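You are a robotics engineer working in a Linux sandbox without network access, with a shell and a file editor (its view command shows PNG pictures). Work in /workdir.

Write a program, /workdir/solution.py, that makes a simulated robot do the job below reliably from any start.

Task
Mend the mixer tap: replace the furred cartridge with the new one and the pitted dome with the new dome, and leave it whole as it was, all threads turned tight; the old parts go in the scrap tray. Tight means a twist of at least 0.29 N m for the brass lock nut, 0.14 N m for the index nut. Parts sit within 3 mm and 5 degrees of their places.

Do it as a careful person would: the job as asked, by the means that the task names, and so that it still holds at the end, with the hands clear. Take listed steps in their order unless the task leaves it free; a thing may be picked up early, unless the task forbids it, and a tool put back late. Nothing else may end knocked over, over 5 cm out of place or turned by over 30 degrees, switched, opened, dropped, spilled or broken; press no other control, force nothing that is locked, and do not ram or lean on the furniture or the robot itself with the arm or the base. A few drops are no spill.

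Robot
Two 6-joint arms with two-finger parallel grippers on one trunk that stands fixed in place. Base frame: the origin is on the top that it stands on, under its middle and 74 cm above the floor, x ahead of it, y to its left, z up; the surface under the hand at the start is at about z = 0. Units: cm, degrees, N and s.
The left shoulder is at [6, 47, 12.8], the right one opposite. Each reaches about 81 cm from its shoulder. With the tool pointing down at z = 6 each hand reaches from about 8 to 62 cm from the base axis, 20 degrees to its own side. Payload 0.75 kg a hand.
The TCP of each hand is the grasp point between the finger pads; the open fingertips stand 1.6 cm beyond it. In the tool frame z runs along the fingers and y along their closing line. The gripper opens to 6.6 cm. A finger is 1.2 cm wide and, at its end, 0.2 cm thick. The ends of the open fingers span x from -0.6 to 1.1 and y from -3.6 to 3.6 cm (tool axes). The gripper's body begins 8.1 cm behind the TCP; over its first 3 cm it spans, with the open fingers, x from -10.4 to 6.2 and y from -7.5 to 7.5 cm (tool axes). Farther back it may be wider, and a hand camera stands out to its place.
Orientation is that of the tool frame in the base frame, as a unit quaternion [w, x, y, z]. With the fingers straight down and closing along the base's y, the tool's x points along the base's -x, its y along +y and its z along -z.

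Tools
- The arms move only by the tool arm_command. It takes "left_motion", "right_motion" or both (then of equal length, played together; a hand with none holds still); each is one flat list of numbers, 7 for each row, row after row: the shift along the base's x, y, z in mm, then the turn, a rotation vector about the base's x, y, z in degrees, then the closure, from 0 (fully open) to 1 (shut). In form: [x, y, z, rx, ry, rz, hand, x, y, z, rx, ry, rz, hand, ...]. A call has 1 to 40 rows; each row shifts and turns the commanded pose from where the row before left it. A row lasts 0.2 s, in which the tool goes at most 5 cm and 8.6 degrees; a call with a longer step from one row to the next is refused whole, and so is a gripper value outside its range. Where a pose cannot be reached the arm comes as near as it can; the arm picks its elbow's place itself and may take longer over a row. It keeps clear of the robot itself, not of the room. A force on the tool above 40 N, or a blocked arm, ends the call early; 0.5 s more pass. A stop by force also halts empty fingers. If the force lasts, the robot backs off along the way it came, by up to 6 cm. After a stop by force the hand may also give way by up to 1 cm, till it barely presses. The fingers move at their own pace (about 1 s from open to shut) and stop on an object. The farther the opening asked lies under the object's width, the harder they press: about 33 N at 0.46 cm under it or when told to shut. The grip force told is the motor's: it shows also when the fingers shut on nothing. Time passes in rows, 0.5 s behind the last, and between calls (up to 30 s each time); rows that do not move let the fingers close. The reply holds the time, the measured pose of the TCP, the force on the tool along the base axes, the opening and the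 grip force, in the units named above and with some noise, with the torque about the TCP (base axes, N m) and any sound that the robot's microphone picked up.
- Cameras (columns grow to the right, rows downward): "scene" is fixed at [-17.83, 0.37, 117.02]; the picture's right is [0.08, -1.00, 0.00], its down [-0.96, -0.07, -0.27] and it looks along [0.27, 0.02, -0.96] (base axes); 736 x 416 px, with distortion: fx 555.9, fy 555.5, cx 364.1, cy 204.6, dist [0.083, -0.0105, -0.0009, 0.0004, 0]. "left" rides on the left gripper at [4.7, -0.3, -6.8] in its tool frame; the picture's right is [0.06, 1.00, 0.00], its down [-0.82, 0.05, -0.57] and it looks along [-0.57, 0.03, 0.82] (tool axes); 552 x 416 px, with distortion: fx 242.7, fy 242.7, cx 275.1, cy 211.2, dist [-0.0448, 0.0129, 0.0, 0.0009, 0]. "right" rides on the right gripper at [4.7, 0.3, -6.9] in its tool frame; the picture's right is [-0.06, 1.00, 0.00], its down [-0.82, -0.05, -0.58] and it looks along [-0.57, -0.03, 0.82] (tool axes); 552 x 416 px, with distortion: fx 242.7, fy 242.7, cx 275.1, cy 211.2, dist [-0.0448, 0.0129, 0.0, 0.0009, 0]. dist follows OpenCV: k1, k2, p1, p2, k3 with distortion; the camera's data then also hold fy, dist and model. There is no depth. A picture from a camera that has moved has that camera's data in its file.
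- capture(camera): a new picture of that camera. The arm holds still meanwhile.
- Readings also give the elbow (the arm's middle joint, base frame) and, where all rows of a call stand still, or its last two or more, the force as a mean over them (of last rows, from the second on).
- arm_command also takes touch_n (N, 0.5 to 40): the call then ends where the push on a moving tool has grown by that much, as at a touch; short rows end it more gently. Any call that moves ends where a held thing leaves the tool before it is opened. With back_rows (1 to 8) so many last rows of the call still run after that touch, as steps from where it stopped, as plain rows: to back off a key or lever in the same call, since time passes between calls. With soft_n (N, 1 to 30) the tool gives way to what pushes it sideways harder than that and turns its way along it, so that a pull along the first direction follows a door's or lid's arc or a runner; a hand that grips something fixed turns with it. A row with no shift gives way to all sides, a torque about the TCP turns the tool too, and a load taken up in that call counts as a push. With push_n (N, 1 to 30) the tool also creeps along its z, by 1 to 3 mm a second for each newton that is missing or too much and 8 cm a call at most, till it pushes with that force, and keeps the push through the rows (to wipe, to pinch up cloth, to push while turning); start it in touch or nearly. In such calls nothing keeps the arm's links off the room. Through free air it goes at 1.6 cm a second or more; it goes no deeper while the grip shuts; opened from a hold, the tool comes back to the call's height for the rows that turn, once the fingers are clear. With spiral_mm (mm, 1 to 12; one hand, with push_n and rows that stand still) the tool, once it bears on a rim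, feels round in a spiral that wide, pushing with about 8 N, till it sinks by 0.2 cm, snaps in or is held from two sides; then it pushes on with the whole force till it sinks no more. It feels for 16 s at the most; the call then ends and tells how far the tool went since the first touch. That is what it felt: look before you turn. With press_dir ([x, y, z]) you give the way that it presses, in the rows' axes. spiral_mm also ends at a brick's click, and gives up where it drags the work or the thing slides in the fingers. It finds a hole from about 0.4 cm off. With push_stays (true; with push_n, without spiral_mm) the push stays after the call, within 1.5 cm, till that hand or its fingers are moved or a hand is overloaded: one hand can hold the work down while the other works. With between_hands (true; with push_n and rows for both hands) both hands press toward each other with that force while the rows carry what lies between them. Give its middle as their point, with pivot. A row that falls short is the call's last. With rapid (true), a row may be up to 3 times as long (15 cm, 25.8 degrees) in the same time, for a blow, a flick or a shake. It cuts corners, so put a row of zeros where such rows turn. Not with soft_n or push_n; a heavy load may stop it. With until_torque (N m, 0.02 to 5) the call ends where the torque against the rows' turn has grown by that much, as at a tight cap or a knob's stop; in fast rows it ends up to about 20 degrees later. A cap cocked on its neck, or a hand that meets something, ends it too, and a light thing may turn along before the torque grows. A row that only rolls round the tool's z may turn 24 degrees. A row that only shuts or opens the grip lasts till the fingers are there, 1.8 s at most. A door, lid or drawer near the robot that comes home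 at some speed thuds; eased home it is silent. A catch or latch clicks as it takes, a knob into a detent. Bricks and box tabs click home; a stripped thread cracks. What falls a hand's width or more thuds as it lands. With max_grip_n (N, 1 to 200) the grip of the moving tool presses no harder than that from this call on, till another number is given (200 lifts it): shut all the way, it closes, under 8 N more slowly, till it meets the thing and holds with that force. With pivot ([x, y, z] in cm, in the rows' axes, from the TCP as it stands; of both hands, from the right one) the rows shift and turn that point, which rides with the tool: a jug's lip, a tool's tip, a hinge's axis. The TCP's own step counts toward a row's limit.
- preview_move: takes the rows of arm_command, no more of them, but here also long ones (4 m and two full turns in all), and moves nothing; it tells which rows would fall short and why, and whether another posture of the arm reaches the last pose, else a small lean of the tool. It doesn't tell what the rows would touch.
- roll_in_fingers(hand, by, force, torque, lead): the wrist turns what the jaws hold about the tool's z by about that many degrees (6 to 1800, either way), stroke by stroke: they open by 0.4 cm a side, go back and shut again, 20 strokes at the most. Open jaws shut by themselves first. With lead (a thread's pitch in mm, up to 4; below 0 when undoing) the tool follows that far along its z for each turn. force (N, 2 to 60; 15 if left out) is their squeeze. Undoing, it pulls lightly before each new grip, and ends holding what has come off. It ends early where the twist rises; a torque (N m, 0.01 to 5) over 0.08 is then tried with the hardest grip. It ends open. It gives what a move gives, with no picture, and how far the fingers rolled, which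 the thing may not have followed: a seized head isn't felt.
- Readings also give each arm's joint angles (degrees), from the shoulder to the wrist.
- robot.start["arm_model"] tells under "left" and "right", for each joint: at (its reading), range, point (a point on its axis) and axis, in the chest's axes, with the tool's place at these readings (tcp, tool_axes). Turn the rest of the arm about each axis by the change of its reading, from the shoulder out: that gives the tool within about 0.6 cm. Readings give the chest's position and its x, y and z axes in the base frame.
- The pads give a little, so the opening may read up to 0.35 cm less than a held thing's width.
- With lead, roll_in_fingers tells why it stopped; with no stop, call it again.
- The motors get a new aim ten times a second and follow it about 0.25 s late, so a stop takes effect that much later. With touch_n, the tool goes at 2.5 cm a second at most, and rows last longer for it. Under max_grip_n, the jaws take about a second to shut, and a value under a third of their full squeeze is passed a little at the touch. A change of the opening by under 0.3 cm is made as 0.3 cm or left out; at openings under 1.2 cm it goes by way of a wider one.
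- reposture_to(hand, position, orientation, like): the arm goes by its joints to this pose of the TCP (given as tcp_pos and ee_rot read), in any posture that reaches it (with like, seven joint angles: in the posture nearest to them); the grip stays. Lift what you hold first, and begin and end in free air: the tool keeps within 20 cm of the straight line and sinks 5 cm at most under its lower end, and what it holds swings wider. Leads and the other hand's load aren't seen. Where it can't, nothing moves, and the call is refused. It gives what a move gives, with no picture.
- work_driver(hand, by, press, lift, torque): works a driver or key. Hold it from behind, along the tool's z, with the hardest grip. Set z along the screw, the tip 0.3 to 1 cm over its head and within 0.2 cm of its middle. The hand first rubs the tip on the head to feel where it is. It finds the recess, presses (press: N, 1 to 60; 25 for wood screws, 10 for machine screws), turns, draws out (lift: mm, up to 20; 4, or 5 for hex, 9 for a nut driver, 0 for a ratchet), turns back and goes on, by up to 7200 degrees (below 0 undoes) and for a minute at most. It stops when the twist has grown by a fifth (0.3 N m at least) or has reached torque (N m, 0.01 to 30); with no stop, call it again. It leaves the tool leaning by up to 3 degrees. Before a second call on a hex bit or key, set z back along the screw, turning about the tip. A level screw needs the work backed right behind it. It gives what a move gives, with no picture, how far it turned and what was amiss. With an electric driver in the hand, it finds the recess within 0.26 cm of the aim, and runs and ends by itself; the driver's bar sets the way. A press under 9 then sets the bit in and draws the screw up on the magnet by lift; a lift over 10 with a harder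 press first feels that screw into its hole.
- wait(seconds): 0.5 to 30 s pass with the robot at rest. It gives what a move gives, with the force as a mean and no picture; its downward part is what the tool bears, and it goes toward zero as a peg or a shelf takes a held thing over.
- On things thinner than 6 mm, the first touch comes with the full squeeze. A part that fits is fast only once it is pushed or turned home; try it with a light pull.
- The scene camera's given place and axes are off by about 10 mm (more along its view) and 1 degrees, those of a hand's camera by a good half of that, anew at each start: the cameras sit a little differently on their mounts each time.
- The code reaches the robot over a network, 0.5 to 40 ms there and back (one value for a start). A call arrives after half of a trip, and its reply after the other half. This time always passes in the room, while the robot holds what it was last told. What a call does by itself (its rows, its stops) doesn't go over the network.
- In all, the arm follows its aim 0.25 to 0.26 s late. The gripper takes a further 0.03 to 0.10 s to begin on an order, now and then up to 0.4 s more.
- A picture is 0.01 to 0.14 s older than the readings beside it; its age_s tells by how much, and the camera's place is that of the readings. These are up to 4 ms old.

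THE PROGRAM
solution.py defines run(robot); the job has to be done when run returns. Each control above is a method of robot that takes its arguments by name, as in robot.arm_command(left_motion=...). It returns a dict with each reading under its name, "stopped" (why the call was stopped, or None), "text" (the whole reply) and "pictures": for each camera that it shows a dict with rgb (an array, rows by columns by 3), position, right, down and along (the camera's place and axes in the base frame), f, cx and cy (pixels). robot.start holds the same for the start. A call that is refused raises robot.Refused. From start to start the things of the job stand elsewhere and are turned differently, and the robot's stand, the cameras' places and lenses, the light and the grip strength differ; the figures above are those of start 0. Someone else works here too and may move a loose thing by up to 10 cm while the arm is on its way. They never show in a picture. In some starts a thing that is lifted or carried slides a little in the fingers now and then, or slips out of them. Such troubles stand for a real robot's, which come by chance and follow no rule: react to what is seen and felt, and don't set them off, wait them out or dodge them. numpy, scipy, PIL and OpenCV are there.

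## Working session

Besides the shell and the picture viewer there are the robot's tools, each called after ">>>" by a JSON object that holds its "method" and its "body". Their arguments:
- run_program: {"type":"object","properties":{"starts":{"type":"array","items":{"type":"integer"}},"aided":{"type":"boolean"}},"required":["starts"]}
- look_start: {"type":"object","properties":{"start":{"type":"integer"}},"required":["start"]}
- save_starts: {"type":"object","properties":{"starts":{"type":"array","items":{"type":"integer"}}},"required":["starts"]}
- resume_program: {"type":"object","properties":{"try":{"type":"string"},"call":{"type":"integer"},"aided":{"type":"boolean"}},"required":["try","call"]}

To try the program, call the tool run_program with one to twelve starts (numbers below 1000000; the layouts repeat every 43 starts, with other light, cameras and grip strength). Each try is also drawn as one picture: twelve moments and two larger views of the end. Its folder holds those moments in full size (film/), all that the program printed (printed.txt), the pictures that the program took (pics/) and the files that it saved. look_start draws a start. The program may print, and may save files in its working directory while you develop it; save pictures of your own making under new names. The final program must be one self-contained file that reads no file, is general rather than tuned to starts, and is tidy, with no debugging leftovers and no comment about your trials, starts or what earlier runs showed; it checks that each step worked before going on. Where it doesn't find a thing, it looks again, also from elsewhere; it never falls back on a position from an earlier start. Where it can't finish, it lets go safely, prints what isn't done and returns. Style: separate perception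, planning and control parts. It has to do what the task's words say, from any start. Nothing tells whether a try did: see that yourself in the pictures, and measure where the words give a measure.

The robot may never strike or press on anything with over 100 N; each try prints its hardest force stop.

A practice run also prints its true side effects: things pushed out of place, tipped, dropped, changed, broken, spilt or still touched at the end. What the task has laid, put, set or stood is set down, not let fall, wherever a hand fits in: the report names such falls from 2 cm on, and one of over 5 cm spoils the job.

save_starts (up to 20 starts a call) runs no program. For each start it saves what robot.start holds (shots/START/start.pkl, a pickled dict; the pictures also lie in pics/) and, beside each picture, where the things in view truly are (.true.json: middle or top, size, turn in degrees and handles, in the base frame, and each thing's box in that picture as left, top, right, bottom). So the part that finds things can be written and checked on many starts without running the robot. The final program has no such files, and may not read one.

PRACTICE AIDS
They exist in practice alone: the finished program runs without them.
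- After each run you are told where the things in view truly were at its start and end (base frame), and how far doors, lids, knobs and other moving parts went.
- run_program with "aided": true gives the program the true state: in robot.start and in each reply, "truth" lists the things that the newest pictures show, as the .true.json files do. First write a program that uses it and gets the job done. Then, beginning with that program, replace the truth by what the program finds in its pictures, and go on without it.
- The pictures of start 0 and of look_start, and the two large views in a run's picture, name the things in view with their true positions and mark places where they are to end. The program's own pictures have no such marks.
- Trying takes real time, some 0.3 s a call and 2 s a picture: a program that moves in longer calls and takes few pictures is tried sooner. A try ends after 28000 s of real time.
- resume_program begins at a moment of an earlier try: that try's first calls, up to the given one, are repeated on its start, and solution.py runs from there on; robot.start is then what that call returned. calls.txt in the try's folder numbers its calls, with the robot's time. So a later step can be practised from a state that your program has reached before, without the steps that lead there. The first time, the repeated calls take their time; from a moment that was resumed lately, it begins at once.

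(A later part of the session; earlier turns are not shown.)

```bash
cd /workdir/dev; cat p1_see.py
```

```text
# ======================================================================================
# Perception
# ======================================================================================


def ramp(values, low, high):
    return np.clip((values - low) / (high - low), 0.0, 1.0)


def sample(image, pixels):
    """The image at these pixels, interpolated; 0 outside it. An image of bytes reads from 0 to 1."""
    flat = np.asarray(pixels, np.float32).reshape(-1, 2)
    width = 1024
    padded = np.resize(flat, (-(-max(len(flat), 1) // width) * width, 2)).reshape(-1, width, 2)
    values = cv2.remap(image, padded, None, cv2.INTER_LINEAR, borderMode=cv2.BORDER_CONSTANT, borderValue=0)
    values = values.reshape(-1, *image.shape[2:])[:len(flat)].reshape(*np.shape(pixels)[:-1], *image.shape[2:])
    return values / np.float32(255) if image.dtype == np.uint8 else values


def square_grid(reach, step):
    side = np.arange(-int(reach / step), int(reach / step) + 1) * step
    return np.stack(np.meshgrid(side, side), -1)


def level_grid(reach, step):
    return np.pad(square_grid(reach, step), ((0, 0), (0, 0), (0, 1)))


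class View:
    """A picture with its camera: colours relative to the wooden top, and the run of its edges."""

    def __init__(self, rgb, lens, camera, covered=(), joints=None):
        self.lens, self.camera, self.joints = lens, camera, joints
        self.rgb = cv2.GaussianBlur(np.ascontiguousarray(rgb, np.uint8), (0, 0), 0.7)
        mask = np.full(rgb.shape[:2], 255, np.uint8)
        for polygon in covered:
            cv2.fillPoly(mask, [np.round(polygon).astype(np.int32)], 0)
        self.open = cv2.erode(mask, np.ones((7, 7), np.uint8), borderValue=0)
        tone = np.log(self.rgb + np.float32(8))
        self.paints = self._paints(tone)
        dx, dy = (cv2.Sobel(tone, cv2.CV_32F, *order, scale=1 / 8) for order in ((1, 0), (0, 1)))
        run = np.stack([(dx * dx - dy * dy).mean(2), (2 * dx * dy).mean(2), (dx * dx + dy * dy).mean(2)], -1)
        run = cv2.GaussianBlur(run, (0, 0), 0.7)
        self.grain = run[..., :2] / (run[..., 2:] + 0.05 ** 2) * (self.open[..., None] > 0)

    def _paints(self, tone):
        blue, green = tone[..., 2] - tone[..., 0], tone[..., 1] - tone[..., 0]
        wood = (blue > -1.1) & (blue < -0.45) & (np.abs(green - 0.38 * blue) < 0.1) & (self.open > 0)
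        wood_blue, wood_green = (np.median(blue[wood]), np.median(green[wood])) if wood.sum() > 500 else (-0.73, -0.28)
        self.blueness = cool = blue - wood_blue
        tint = green - wood_green - 0.42 * cool
        paints = {
            "wood": ramp(np.abs(cool), 0.33, 0.23) * ramp(np.abs(tint), 0.10, 0.05),
            "grey": ramp(cool, 0.18, 0.33) * ramp(cool, 1.05, 0.85) * ramp(np.abs(tint), 0.16, 0.10),
            "blue": ramp(cool, 0.8, 1.05) * ramp(tint, -0.25, -0.12),
            "red": ramp(tint, -0.12, -0.25),
            "green": ramp(tint, 0.04, 0.11) * ramp(cool, 0.12, 0.3) * ramp(cool, 1.1, 0.9),
            "brass": ramp(tint, 0.05, 0.12) * ramp(cool, 0.2, 0.0),
        }
        light = tone.mean(2)
        light -= np.median(light[wood] if wood.any() else light)
        paints["white"] = paints["grey"] * ramp(light, -0.2, 0.0)
        paints["mirror"] = np.maximum(paints["grey"], ramp(light, -0.9, -1.2))  # of the ceiling or of the hand
        return {name: (paint * self.open).astype(np.uint8) for name, paint in paints.items()}

    def pixels(self, points):
        local = self.camera.to_local(points)
        return np.where(local[..., 2:] > 1.0, self.lens.project(local), -1e4)

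    def on_level(self, pixels, z):
        """Where the rays through these pixels meet the level z."""
        rays = self.lens.rays(pixels) @ self.camera.R.T
        return self.camera.p + rays * ((z - self.camera.p[2]) / np.minimum(rays[:, 2], -1e-3))[:, None]

    def shows(self, paint, points):
        return sample(self.paints[paint], self.pixels(points))

    def sees(self, points):
        return sample(self.open, self.pixels(points))

    def edges_near(self, pixels, normals, reach):
        """The strongest edge across each normal: its place, and whether there is one."""
        steps = np.arange(-reach - 0.75, reach + 0.76, 0.25)
        colours = sample(self.rgb, pixels[:, None] + normals[:, None] * steps[:, None])
        contrast = np.linalg.norm(colours[:, 6:] - colours[:, :-6], axis=2)
        contrast = cv2.GaussianBlur(contrast, (5, 1), 0)
        best = contrast.argmax(1)
        found = (best > 0) & (best < contrast.shape[1] - 1) & (contrast.max(1) > 0.035) & (sample(self.open, pixels) > 0.9)
        return pixels + normals * steps[3:-3][best][:, None], found


class Shape:
    """A turned part standing on z = 0. A row of its profile, from the foot to the top's middle,
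    is (radius, height, whether a rim shows there, the paint up to the next row). `bars` are
    further straight edges."""

    SPACING = 0.2

    def __init__(self, profile, bars=()):
        corners = np.array([row[:2] for row in profile], float)
        self.radii, self.heights = corners.T
        self.radius, self.height = self.radii.max(), self.heights.max()
        self.face = self.heights[self.radii > 0.5 * self.radius].max()
        self.bars = np.array(bars, float)
        self.size = max(self.height, 2 * self.radius)
        self.angle_step = min(45.0 / self.size, 10.0)  # fine enough for a search
        steps = np.diff(corners, axis=0)
        normals = np.vstack([[0, -1], unit(steps[:, ::-1] * [1, -1]), [0, 1]])
        self.rings = [(self._ring(r, z, self.SPACING), rim, normals[k:k + 2]) for k, (r, z, rim, _) in enumerate(profile) if r > 0]
        self.walls = np.array([(*point, -step[0] / step[1]) for corner, step in zip(corners, steps) if step[1] > 0.3
                               for point in self._along(corner, step, self.SPACING)])
        patches = {}
        for corner, step, normal, (_, _, _, paint) in zip(corners, steps, normals[1:], profile):
            for r, z in self._along(corner, step, 0.3 * self.radius) if paint else ():
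                ring = self._ring(r, z, 0.3 * self.radius)
                patches.setdefault(paint, []).append(np.c_[ring, unit(ring * [1, 1, 0]) * normal[0] + UP * normal[1]])
        self.patches = {paint: np.hsplit(np.vstack(rings), 2) for paint, rings in patches.items()}

    @staticmethod
    def _along(first, step, spacing):
        count = int(np.linalg.norm(step) / spacing) + 1
        return first + step * (np.arange(count)[:, None] + 0.5) / count

    @staticmethod
    def _ring(radius, z, spacing):
        count = max(8, int(2 * np.pi * radius / spacing))
        angles = 2 * np.pi * (np.arange(count) + 0.5) / count
        return np.c_[radius * np.cos(angles), radius * np.sin(angles), np.full(count, z)]

    def in_sight(self, points, eye):
        """Which of these points of the part it doesn't hide itself."""
        way = points[:, None] + unit(eye - points)[:, None] * np.geomspace(0.1, 8, 14)[:, None]
        outer = np.interp(way[..., 2], self.heights + np.arange(len(self.heights)) * 1e-6, self.radii, 0, 0)
        return ~(np.linalg.norm(way[..., :2], axis=2) < outer - 0.03).any(1)

    def painted(self, eye):
        """For each paint that faces `eye`, the points that show it."""
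        painted = {}
        for paint, (points, normals) in self.patches.items():
            shown = self.in_sight(points, eye) & ((unit(eye - points) * normals).sum(1) > 0.4)
            if shown.mean() > 0.2:
                painted[paint] = points[shown]
        return painted

    def outline(self, eye):
        """Points of the edges that show from `eye`, and the edges' directions there."""
        points, runs = [], []
        for ring, rim, normals in self.rings:
            sight = eye - ring
            facing = np.c_[(sight[:, :2] * unit(ring[:, :2])).sum(1), sight[:, 2]] @ normals.T > 0
            points.append(ring[rim | (facing[:, 0] != facing[:, 1])])
            runs.append(np.cross(UP, points[-1]))
        r, z, slope = self.walls.T
        cosine = (r + slope * (z - eye[2])) / max(np.linalg.norm(eye[:2]), 1e-3)
        grazed = np.abs(cosine) < 1
        for side in (1, -1):
            angle = np.arctan2(eye[1], eye[0]) + side * np.arccos(cosine[grazed])
            outward = np.c_[np.cos(angle), np.sin(angle)]
            points.append(np.c_[outward * r[grazed, None], z[grazed]])
            runs.append(np.cross(np.c_[outward, slope[grazed]], points[-1] - eye))
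        for first, last in self.bars:
            points.append(self._along(first, last - first, self.SPACING))
            runs.append(np.tile(last - first, (len(points[-1]), 1)))
        points, runs = np.vstack(points), unit(np.vstack(runs))
        shown = self.in_sight(points, eye)
        return points[shown], runs[shown]


def shoulder(radius, height, rounding, paint, steps=3):
    """Profile rows of a rounded edge, from the wall to just short of the top face."""
    return [(radius - rounding * (1 - np.cos(a)), height - rounding * (1 - np.sin(a)), False, paint)
            for a in np.arange(steps) * np.pi / 2 / steps]


def dome_shape(wall, top):
    return Shape([(2.55, 0, True, None), (2.78, 0, True, wall), *shoulder(2.78, 4.4, 1.2, top, 5),
                  (1.58, 4.4, False, top), (1.3, 4.4, True, None)])


def cartridge_shape(head, stem):
    return Shape([(1.75, 0, True, None), (1.75, 2.85, bool(head), head), (1.75, 5.05, False, head), (1.6, 5.2, False, head),
                  (1.2, 5.2, False, head), (1.2, 6.3, False, head), (1.1, 6.4, False, head), (0.46, 6.4, True, stem),
                  (0.46, 8.3, False, stem), (0.22, 8.45, False, stem), (0.22, 10.0, False, None)])


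class Part:
    """A part of the tap: how high its foot sits on the tap, and where and how wide it is gripped."""

    def __init__(self, name, shape, seat, grip, width):
        self.name, self.shape, self.seat, self.grip, self.width = name, shape, seat, grip, width
        self.opening = min(MAX_OPENING, width + 1.7)


INDEX_NUT = Part("index nut", Shape([
    (0.3, 0, True, None), (1.2, 0, True, None), *shoulder(1.2, 1.6, 0.3, None, 2), (0.9, 1.6, True, "red"),
    (0.65, 1.6, True, None), (0.48, 1.6, True, "blue"), (0, 1.6, False, None)]), seat=19.7, grip=2.0, width=2.3)
LEVER = Part("lever", Shape([
    (0.5, 0, True, None), (2.18, 0, True, None), *shoulder(2.18, 2.4, 0.4, None, 2), (1.85, 2.4, True, "mirror"),
    (0.3, 2.4, True, None)], bars=[[(2.5, y, 2.1), (9, y, 3.3)] for y in (1, -1)]), seat=17.3, grip=2.0, width=4.34)
LOCK_NUT = Part("lock nut", Shape([
    (2.0, 0, True, None), (2.36, 0, True, None), (2.36, 3.3, True, "brass"), (1.35, 3.3, True, None)]),
    seat=13.0, grip=2.7, width=4.7)
OLD_DOME = Part("pitted dome", dome_shape("green", "green"), seat=12.9, grip=3.0, width=5.35)
NEW_DOME = Part("new dome", dome_shape(None, "grey"), seat=12.9, grip=3.0, width=5.35)
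OLD_CARTRIDGE = Part("furred cartridge", cartridge_shape(None, "brass"), seat=10.6, grip=5.5, width=3.37)
NEW_CARTRIDGE = Part("new cartridge", cartridge_shape("blue", None), seat=10.6, grip=5.5, width=3.37)
TAP_BODY = Shape([(2.7, 0, False, None), (2.7, 12.9, True, None), (2.0, 12.9, False, "brass"), (2.0, 13.9, True, "brass"),
                  (1.8, 13.9, True, None)])
MAST_FOOT = Shape([(5.1, 0, True, "grey"), (5.1, 4.2, True, "grey"), (4.5, 4.2, False, None), (3.6, 4.2, False, None),
                   (3.6, 7.0, False, None)])
MAST_PLACE = np.array([-0.2, 0.0, 0.0])
BOARD_HEIGHT, BOARD_HALF, SPOUT_HEADING = 4.3, np.array([4.5, 7.8]), 120.0
TRAY_FLOOR, TRAY_RIM, TRAY_HALF = 0.4, 2.5, 6.2

Sighting = namedtuple("Sighting", "pose score")


def standing(point, yaw=0.0):
    return Pose(np.array(point, float), turn(UP * yaw))


def resting(shape, spot, attitude):
    """The pose of a part that rests on an end or on its side, with its middle over `spot`."""
    axis = attitude[:, 2]
    height = shape.radius if abs(axis[2]) < 0.5 else shape.height / 2
    return Pose(spot + UP * height - axis * shape.height / 2, attitude)


def drawn(view, shape, pose):
    """The part's outline at `pose`: points in its own frame, their pixels and the normals there."""
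    points, runs = shape.outline(pose.to_local(view.camera.p))
    pixels = view.pixels(pose.to_world(points))
    along = view.pixels(pose.to_world(points + 0.01 * runs)) - pixels
    along /= np.linalg.norm(along, axis=1, keepdims=True) + 1e-9
    return points, pixels, np.c_[along[:, 1], -along[:, 0]]


def edge_match(view, pixels, normals):
    """How well the picture's edges run along an outline; leading axes of `pixels` are hypotheses."""
    doubled = np.c_[normals[:, 0] ** 2 - normals[:, 1] ** 2, 2 * normals[:, 0] * normals[:, 1]]
    seen = np.maximum(sample(view.open, pixels).sum(-1), 0.6 * len(normals) + 1)
    return (sample(view.grain, pixels) * doubled).sum((-1, -2)) / seen


def paint_share(view, paint, points):
    """How much of these points shows the paint; leading axes of `points` are hypotheses."""
    pixels = view.pixels(points)
    seen = np.maximum(sample(view.open, pixels).sum(-1), 0.6 * points.shape[-2] + 1e-3)
    return sample(view.paints[paint], pixels).sum(-1) / seen


def judge(view, shape, pose):
    """From 0 to 1: how well both the outline and the colours of the part show at `pose`."""
    painted = shape.painted(pose.to_local(view.camera.p))
    for chrome in ("grey", "mirror") if on_side(pose) else ():
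        painted.pop(chrome, None)  # it mirrors the wood then
    colour = min((paint_share(view, paint, pose.to_world(points)) for paint, points in painted.items()), default=1.0)
    return float(max(edge_match(view, *drawn(view, shape, pose)[1:]), 0.0) * ramp(colour, 0.1, 0.55))


def align(view, shape, pose, reach, depth):
    """Shift the part across the line of sight, and by up to `depth` along it, to the best match."""
    _, pixels, normals = drawn(view, shape, pose)
    middle = view.camera.to_local(pose.to_world(UP * shape.face))
    centre, distance = view.lens.project(middle), np.linalg.norm(middle)
    reach *= view.lens.f / max(middle[2], 3.0)
    shifts = square_grid(reach + 1.5, max(1.2, reach / 12)).reshape(-1, 2)
    steps = min(int(depth / distance / 0.035), 10)
    best = (-1.0, 1.0, np.zeros(2))
    for scale in 1 + 0.035 * np.arange(-steps, steps + 1):
        scores = edge_match(view, centre + (pixels - centre) / scale + shifts[:, None], normals)
        if scores.max() > best[0]:
            best = (scores.max(), scale, shifts[scores.argmax()])
    moved = unit(view.lens.rays(centre + best[2])[0]) * distance * best[1]
    return pose.shifted(view.camera.R @ (moved - middle))


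def spin(views, shape, pose, reach=180.0):
    """Turn the part about its own axis to where its bars match best."""
    poses = [Pose(pose.p, pose.R @ turn(UP * angle)) for angle in np.arange(-reach, reach, 1.5)]
    points = np.vstack([np.linspace(first, last, 20) for first, last in shape.bars])
    runs = np.repeat(shape.bars[:, 1] - shape.bars[:, 0], 20, axis=0)
< truncated lines 285-326 >
...R[:, 2] * shape.face) > 0
    turned = Pose(np.zeros(3), near.R)
    around = turned.to_world([level(a) * 1.6 * shape.radius + UP * shape.face for a in range(0, 360, 30)])
    contrast = np.zeros(places.shape[:2], np.float32)
    for paint, (points, _) in shape.patches.items():
        points = turned.to_world(points[::len(points) // 40 + 1])
        scores = [paint_share(view, paint, some + points) - 0.6 * paint_share(view, paint, some + around)
                  for some in np.array_split(places[shown][:, None], shown.sum() // 2000 + 1)]
        contrast[shown] += np.concatenate(scores) / len(shape.patches)
    peaks = np.argwhere((contrast >= cv2.dilate(contrast, np.ones((5, 5), np.uint8))) & (contrast > 0.15))
    peaks = sorted(map(tuple, peaks), key=lambda peak: -contrast[peak])[:count]
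    return [Pose(places[peak], near.R) for peak in peaks]


def find(view, shape, near, reach, depth=0.3, count=6, guesses=()):
    """Sightings of a part within `reach` of the pose `near` and `depth` of its level, the best first."""
    sightings = []
    for seed in [*guesses, *colour_seeds(view, shape, near, reach, count)]:
        pose = align(view, shape, seed, 0.3 * shape.radius, depth)
        if len(shape.bars):
            pose = spin([view], shape, pose)
        spread = [3, 3, depth / 2, 0, 0, 10 if len(shape.bars) else 0]
        pose = refine([view], shape, pose, Pose(seed.p, pose.R), spread)
        sightings.append(Sighting(pose, judge(view, shape, pose)))
    return sorted(sightings, key=lambda sighting: -sighting.score)


def find_held(view, shape, expected):
    """A sighting of the held part, in a frame at the fingers whose x is level and whose y is their closing line.

    The part may have slid across that line or tipped about it."""
    slides = np.array([(x, 0, z) for x in np.arange(-1.2, 1.21, 0.1) for z in np.arange(-1.8, 1.0, 0.14)])
    swivel = 10 if len(shape.bars) else 0
    centred = Pose(expected.p * [1, 0, 1] - [0, expected.R[1, 2] * shape.height / 2 * by_ends(expected), 0], expected.R)
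    options = []
    for tilt in (0, 4, -4, 9, -9, 15, -15):
        pose = Pose(np.zeros(3), turn([0, tilt, 0])) @ centred
        for _ in range(2 if swivel else 1):
            points, _, normals = drawn(view, shape, pose)
            matches = edge_match(view, view.pixels(pose.to_world(points) + slides[:, None]), normals)
            pose = pose.shifted(slides[matches.argmax()])
            if swivel:
                pose = spin([view], shape, pose, 15.0)
        pose = refine([view], shape, pose, pose, [1, 0.1, 1, 0.5, 1.5, swivel])
        options.append((Sighting(pose, judge(view, shape, pose)), abs(tilt)))
    return max(options, key=lambda option: option[0].score - 0.006 * option[1])[0]


def find_on_tap(view, shape, seat, rise):
    """The best sighting of a part on the tap's axis, at most `rise` above its seat."""
    poses = [seat.shifted(UP * z) for z in np.arange(0.0, rise + 0.01, 0.3)]
    if len(shape.bars):
        poses = [spin([view], shape, pose, 9.0) for pose in poses]
    poses = sorted(poses, key=lambda pose: -judge(view, shape, pose))[:4]
    fits = [refine([view], shape, pose, pose, [0.08, 0.08, 0.3, 0, 0, 5 if len(shape.bars) else 0]) for pose in poses]
    return max((Sighting(pose, judge(view, shape, pose)) for pose in fits), key=lambda sighting: sighting.score)


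def best_fit(views, shape, poses, shifts, spread):
    """The best sighting in all views together, from trying each of these poses with each of these shifts."""
    options = []
    for pose in poses:
        matches = 0.0
        for view in views:
            points, _, normals = (some[::3] for some in drawn(view, shape, pose))
            matches += edge_match(view, view.pixels(pose.to_world(points) + shifts[:, None]), normals)
        options.append((matches.max(), pose.shifted(shifts[matches.argmax()])))
    sightings = []
    for _, pose in sorted(options, key=lambda option: -option[0])[:6]:
        if len(shape.bars) and not on_side(pose):
            pose = spin(views, shape, pose)
        for _ in range(2):
            pose = refine(views, shape, pose, pose, spread)
        sightings.append(Sighting(pose, np.mean([judge(view, shape, pose) for view in views])))
    return max(sightings, key=lambda sighting: sighting.score)


def find_leaning(views, shape, seat, rise):
    """The best sighting of a part that may lean on the tap, at most `rise` above its seat."""
    step = shape.angle_step
    tilts = [(x, y, 0) for x, y in square_grid(5 * step, step).reshape(-1, 2) if np.hypot(x, y) < 5.1 * step]
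    shifts = np.vstack([level_grid(1.0, 0.2).reshape(-1, 3) + UP * z for z in np.arange(0, rise, 0.2)])
    return best_fit(views, shape, [Pose(seat.p, turn(tilt) @ seat.R) for tilt in tilts], shifts,
                    [0.5, 0.5, 0.5, step, step, 5 if len(shape.bars) else 0])


def find_fallen(views, shape, spot):
    """The pose of a part that covers `spot`, upright, on its side or upside down; or None."""
    if len(shape.bars):
        reach, tips = 2.6, [np.eye(3), turn([0, -175, 0])] + [turn([0, 7, 0]) @ turn([side, 0, 0]) for side in (90, -90)]
    else:
        reach, tips = 0.6, [turn([tip, 0, 0]) for tip in (0, 90, 180)]
    shifts = level_grid(shape.size / 2 + reach, 0.2).reshape(-1, 3)
    sightings = []
    for tip in tips:
        pointed = len(shape.bars) or abs(tip[2, 2]) < 0.5
        poses = [resting(shape, spot, turn(UP * yaw) @ tip) for yaw in np.arange(0, 360 if pointed else 1, shape.angle_step)]
        sightings.append(best_fit(views, shape, poses, shifts, [0.5, 0.5, 0.2, 0, 0, 5 if pointed else 0]))
    best = max(sightings, key=lambda sighting: sighting.score + (0.0 if leans(sighting.pose) else 0.1))
    return best.pose if best.score > min(0.28, 0.52 / np.sqrt(shape.size)) else None  # short outlines match by chance


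def find_covered(views, vacant, height):
    """The middles of the patches among the `vacant` places where all views show something at this height."""
    step = 0.3
    low, high = vacant.min(0), vacant.max(0)
    places = level_grid((high - low).max() / 2, step) + at_height((low + high) / 2, height)
    seen = np.sum([view.sees(places) > 0.9 for view in views], 0) >= 2
    free = np.max([view.shows(paint, places) for view in views for paint in ("wood", "red")], 0) > 0.5
    covered = seen & ~free & (cKDTree(vacant[:, :2]).query(places[..., :2])[0] < 0.75)
    count, labels = cv2.connectedComponents(covered.astype(np.uint8))
    patches = [places[labels == label] for label in range(1, count)]
    return [patch.mean(0) for patch in patches if len(patch) * step ** 2 > 0.5]


def spot_is_bare(view, shape, pose):
    grid = level_grid(shape.radius + 1.5, 0.4)
    disc = grid[np.linalg.norm(grid, axis=2) < shape.radius + 1.5]
    under_bars = [np.linspace(first, last, 12) * [1, 1, 0] for first, last in shape.bars]
    return paint_share(view, "wood", pose.to_world(np.vstack([disc, *under_bars]))) > 0.93


def find_tray(views, near, reach):
    """The red tray's pose, or None unless the pictures show all of its rim."""
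    step = 0.25
    places = level_grid(reach, step) + at_height(near, TRAY_RIM)
    red, wood = (np.max([view.shows(paint, places) for view in views], 0) > 0.5 for paint in ("red", "wood"))
    unseen = np.max([view.sees(places) for view in views], 0) < 0.5
    count, labels, stats, _ = cv2.connectedComponentsWithStats(cv2.dilate((red & ~wood).astype(np.uint8), None))
    if count < 2:
        return None
    tray = (labels == 1 + stats[1:, cv2.CC_STAT_AREA].argmax()) & red & ~wood
    centre, sides, angle = cv2.minAreaRect(places[tray][:, :2].astype(np.float32))
    cut_off = cv2.dilate(tray.astype(np.uint8), None)[unseen].sum() * step > 12
    if cut_off or min(sides) < 2 * TRAY_HALF - 0.5 or max(sides) > 2 * TRAY_HALF + 4:
        return None
    return standing((*centre, 0), angle + (90 if sides[1] > sides[0] else 0))


def finger_shadows(lens, mount, opening):
    """The two parts of a hand camera's picture that the fingers cover."""
    shadows = []
    for side in (1, -1):
        corners = np.array([[-2.7, 0.6, -5.4], [-0.1, 0, 1.6], [0.9, 0, 1.6], [0.9, 0.2, 1.55], [1.85, 2.3, -3.2]])
        pixels = lens.project(mount.to_local((corners + [0, opening / 2, 0]) * [1, side, 1]))
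        heel = pixels[1] + unit(pixels[0] - pixels[1]) * 900
        shadows.append(np.vstack([heel, pixels[1:], pixels[-1] + [[side * 25, -22], [side * 900, -60], [side * 900, 900]]]))
    return shadows


class Calibration:
    """Finds an arm's errors, and the tap's place, from pictures of the fingers and of the tap."""

    FINGER_EDGES = [([0.886, 0.198, 1.54], [1.83, 2.285, -3.2], np.linspace(0.03, 0.7, 14), 1),
                    ([0.856, 0.007, 1.596], [-0.074, -0.007, 1.565], np.linspace(0.25, 0.75, 5), -1),
                    ([-0.097, -0.006, 1.608], [-2.647, 0.709, -5.373], np.linspace(0.02, 0.9, 16), -1)]
    SCREWS = np.array([[x, y, BOARD_HEIGHT] for x in (3.4, -3.4) for y in (6.6, -6.6)])
    SPREAD = np.array([1.5, 1, 1, 3, 2, 3, 0.6, 0.5, 0.6, 0.4, 0.4, 0.4])

    def __init__(self, model):
        self.model = model
        self.finger_marks, self.marks = None, []
        self.tap, self.tap_guess, self.tap_spread = np.zeros(3), np.zeros(3), np.ones(3)

    def expect_tap(self, pose, spread, yaw_spread):
        self.tap = np.r_[pose.p[:2], heading(pose.R[:, 0])]
        self.tap_guess, self.tap_spread = self.tap.copy(), np.array([spread, spread, yaw_spread])

    def tap_pose(self, tap=None):
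        x, y, yaw = self.tap if tap is None else tap
        return standing((x, y, 0), yaw)

    def _finger_outline(self, mount, opening):
        """Pixels along the fingers' edges, and the outward normals there."""
        points, runs = [], []
        for side, (first, last, shares, outward) in itertools.product((1, -1), self.FINGER_EDGES):
            run = np.subtract(last, first)
            points.append((first + run * shares[:, None] + [0, opening / 2, 0]) * [1, side, 1])
            runs.append(np.tile(run * [1, side, 1] * side * outward * 1e-3, (len(shares), 1)))
        points, runs = np.vstack(points), np.vstack(runs)
        pixels = self.model.lens.project(mount.to_local(points))
        along = unit(self.model.lens.project(mount.to_local(points + runs)) - pixels)
        return pixels, along[:, ::-1] * [1, -1]

    def fit_fingers(self, rgb, opening):
        """Place the camera on the hand by the fingers' edges; returns the share of them that fits."""
        grey = cv2.GaussianBlur(rgb.astype(np.float32).mean(2), (0, 0), 0.7)
        tone, mount = np.log(grey + 15), self.model.given_mount

        def contrast(shift):
            pixels, normals = self._finger_outline(mount.shifted(shift), opening)
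            return np.clip(sample(tone, pixels + 4 * normals) - sample(tone, pixels - 4 * normals), -0.2, 0.7).mean()

        shifts = itertools.product(np.linspace(-1.8, 1.8, 19), np.linspace(-1.4, 1.4, 15), np.linspace(-2, 2, 11))
        self.model.errors[6:] = np.r_[max(shifts, key=contrast), 0, 0, 0]
        for reach in (9, 4, 2):
            pixels, normals = self._finger_outline(self.model.mount(), opening)
            across = pixels[:, None] + normals[:, None] * np.arange(-reach, reach + 0.01, 0.1)[:, None]
            rise = sample(grey, across + normals[:, None]) - sample(grey, across - normals[:, None])
            best = rise.argmax(1)
            inside = np.all((pixels > 12) & (pixels < np.array(grey.shape[::-1]) - 12), axis=1)
            found = (best > 0) & (best < rise.shape[1] - 1) & (rise.max(1) > 15) & inside
            self.finger_marks = (opening, across[np.arange(len(best)), best], normals, found)
            self.solve()
        return float(np.sum(np.abs(self._finger_misfit(self.model.errors)) < 1.0) / inside.sum())

    def _finger_misfit(self, errors):
        opening, edges, normals, found = self.finger_marks
        return ((self._finger_outline(self.model.mount(errors), opening)[0] - edges) * normals).sum(1)[found]

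    def _mark_misfit(self, errors, tap):
        gaps = [self.model.lens.project(self.model.camera(joints, errors).to_local(self.tap_pose(tap).to_world(points))) - pixels
                for joints, points, pixels in self.marks]
        return np.vstack([np.zeros((0, 2)), *gaps])

    def solve(self):
        def misfit(x):
            return np.r_[x[:12] / self.SPREAD, (x[12:] - self.tap_guess) / self.tap_spread,
                         self._finger_misfit(x[:12]), 2 * self._mark_misfit(x[:12], x[12:]).ravel()]

        x = least_squares(misfit, np.r_[self.model.errors, self.tap], loss="soft_l1", f_scale=1.5, max_nfev=25).x
        self.model.errors, self.tap = x[:12], x[12:]

    def _screws_in(self, view, reach):
        """The board's screws that show near their expected places: points of the tap, and pixels."""
        blobs = cv2.GaussianBlur(view.blueness, (0, 0), 1.4) - cv2.GaussianBlur(view.blueness, (0, 0), 4)
        around = 8 * np.array([level(a)[:2] for a in range(0, 360, 30)])
        marks = []
        for point, pixel in zip(self.SCREWS, view.pixels(self.tap_pose().to_world(self.SCREWS))):
            window = np.round(pixel) + square_grid(reach, 1.0).reshape(-1, 2)
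            peak = window[sample(blobs, window).argmax()]
            top, sides = sample(blobs, peak[None])[0], sample(blobs, peak + np.array([[[-1, 0], [1, 0]], [[0, -1], [0, 1]]]))
            if top > max(0.08, sides.max()) and sample(view.paints["wood"], peak + around).min() > 0.4:
                marks.append((point, peak + (sides[:, 0] - sides[:, 1]) / (2 * (sides.sum(1) - 2 * top))))
        return marks

    def fit_tap(self, views, shape, height, reach, screws):
        """Fit to the tap's topmost part, whose foot is at `height`, and to the screws within so many pixels."""
        self.marks = []
        for view in views:
            view.camera = self.model.camera(view.joints)
            marks = self._screws_in(view, screws) if screws else []
            for seen in find(view, shape, self.tap_pose().shifted(UP * height), reach, depth=0.6 * reach, count=2)[:1]:
                if seen.score > 0.25:
                    marks.append((UP * (height + shape.face), view.pixels(seen.pose.to_world(UP * shape.face))))
            if marks:
                self.marks.append((view.joints, *map(np.array, zip(*marks))))
        self.solve()
        for view in views:
            view.camera = self.model.camera(view.joints)

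    def quality(self):
        """How many marks fit to within a pixel."""
        return int(np.sum(np.linalg.norm(self._mark_misfit(self.model.errors, self.tap), axis=1) < 1.0))

    def swing(self, angle):
        """Turn the whole calibrated frame about the shoulder, which pictures of the tap leave open."""
        pivot = at_height(self.model.chain.shoulder, 0)
        self.model.errors[0] += angle
        self.tap = np.r_[(turn(UP * angle) @ (self.tap_pose().p - pivot) + pivot)[:2], self.tap[2] + angle]
```

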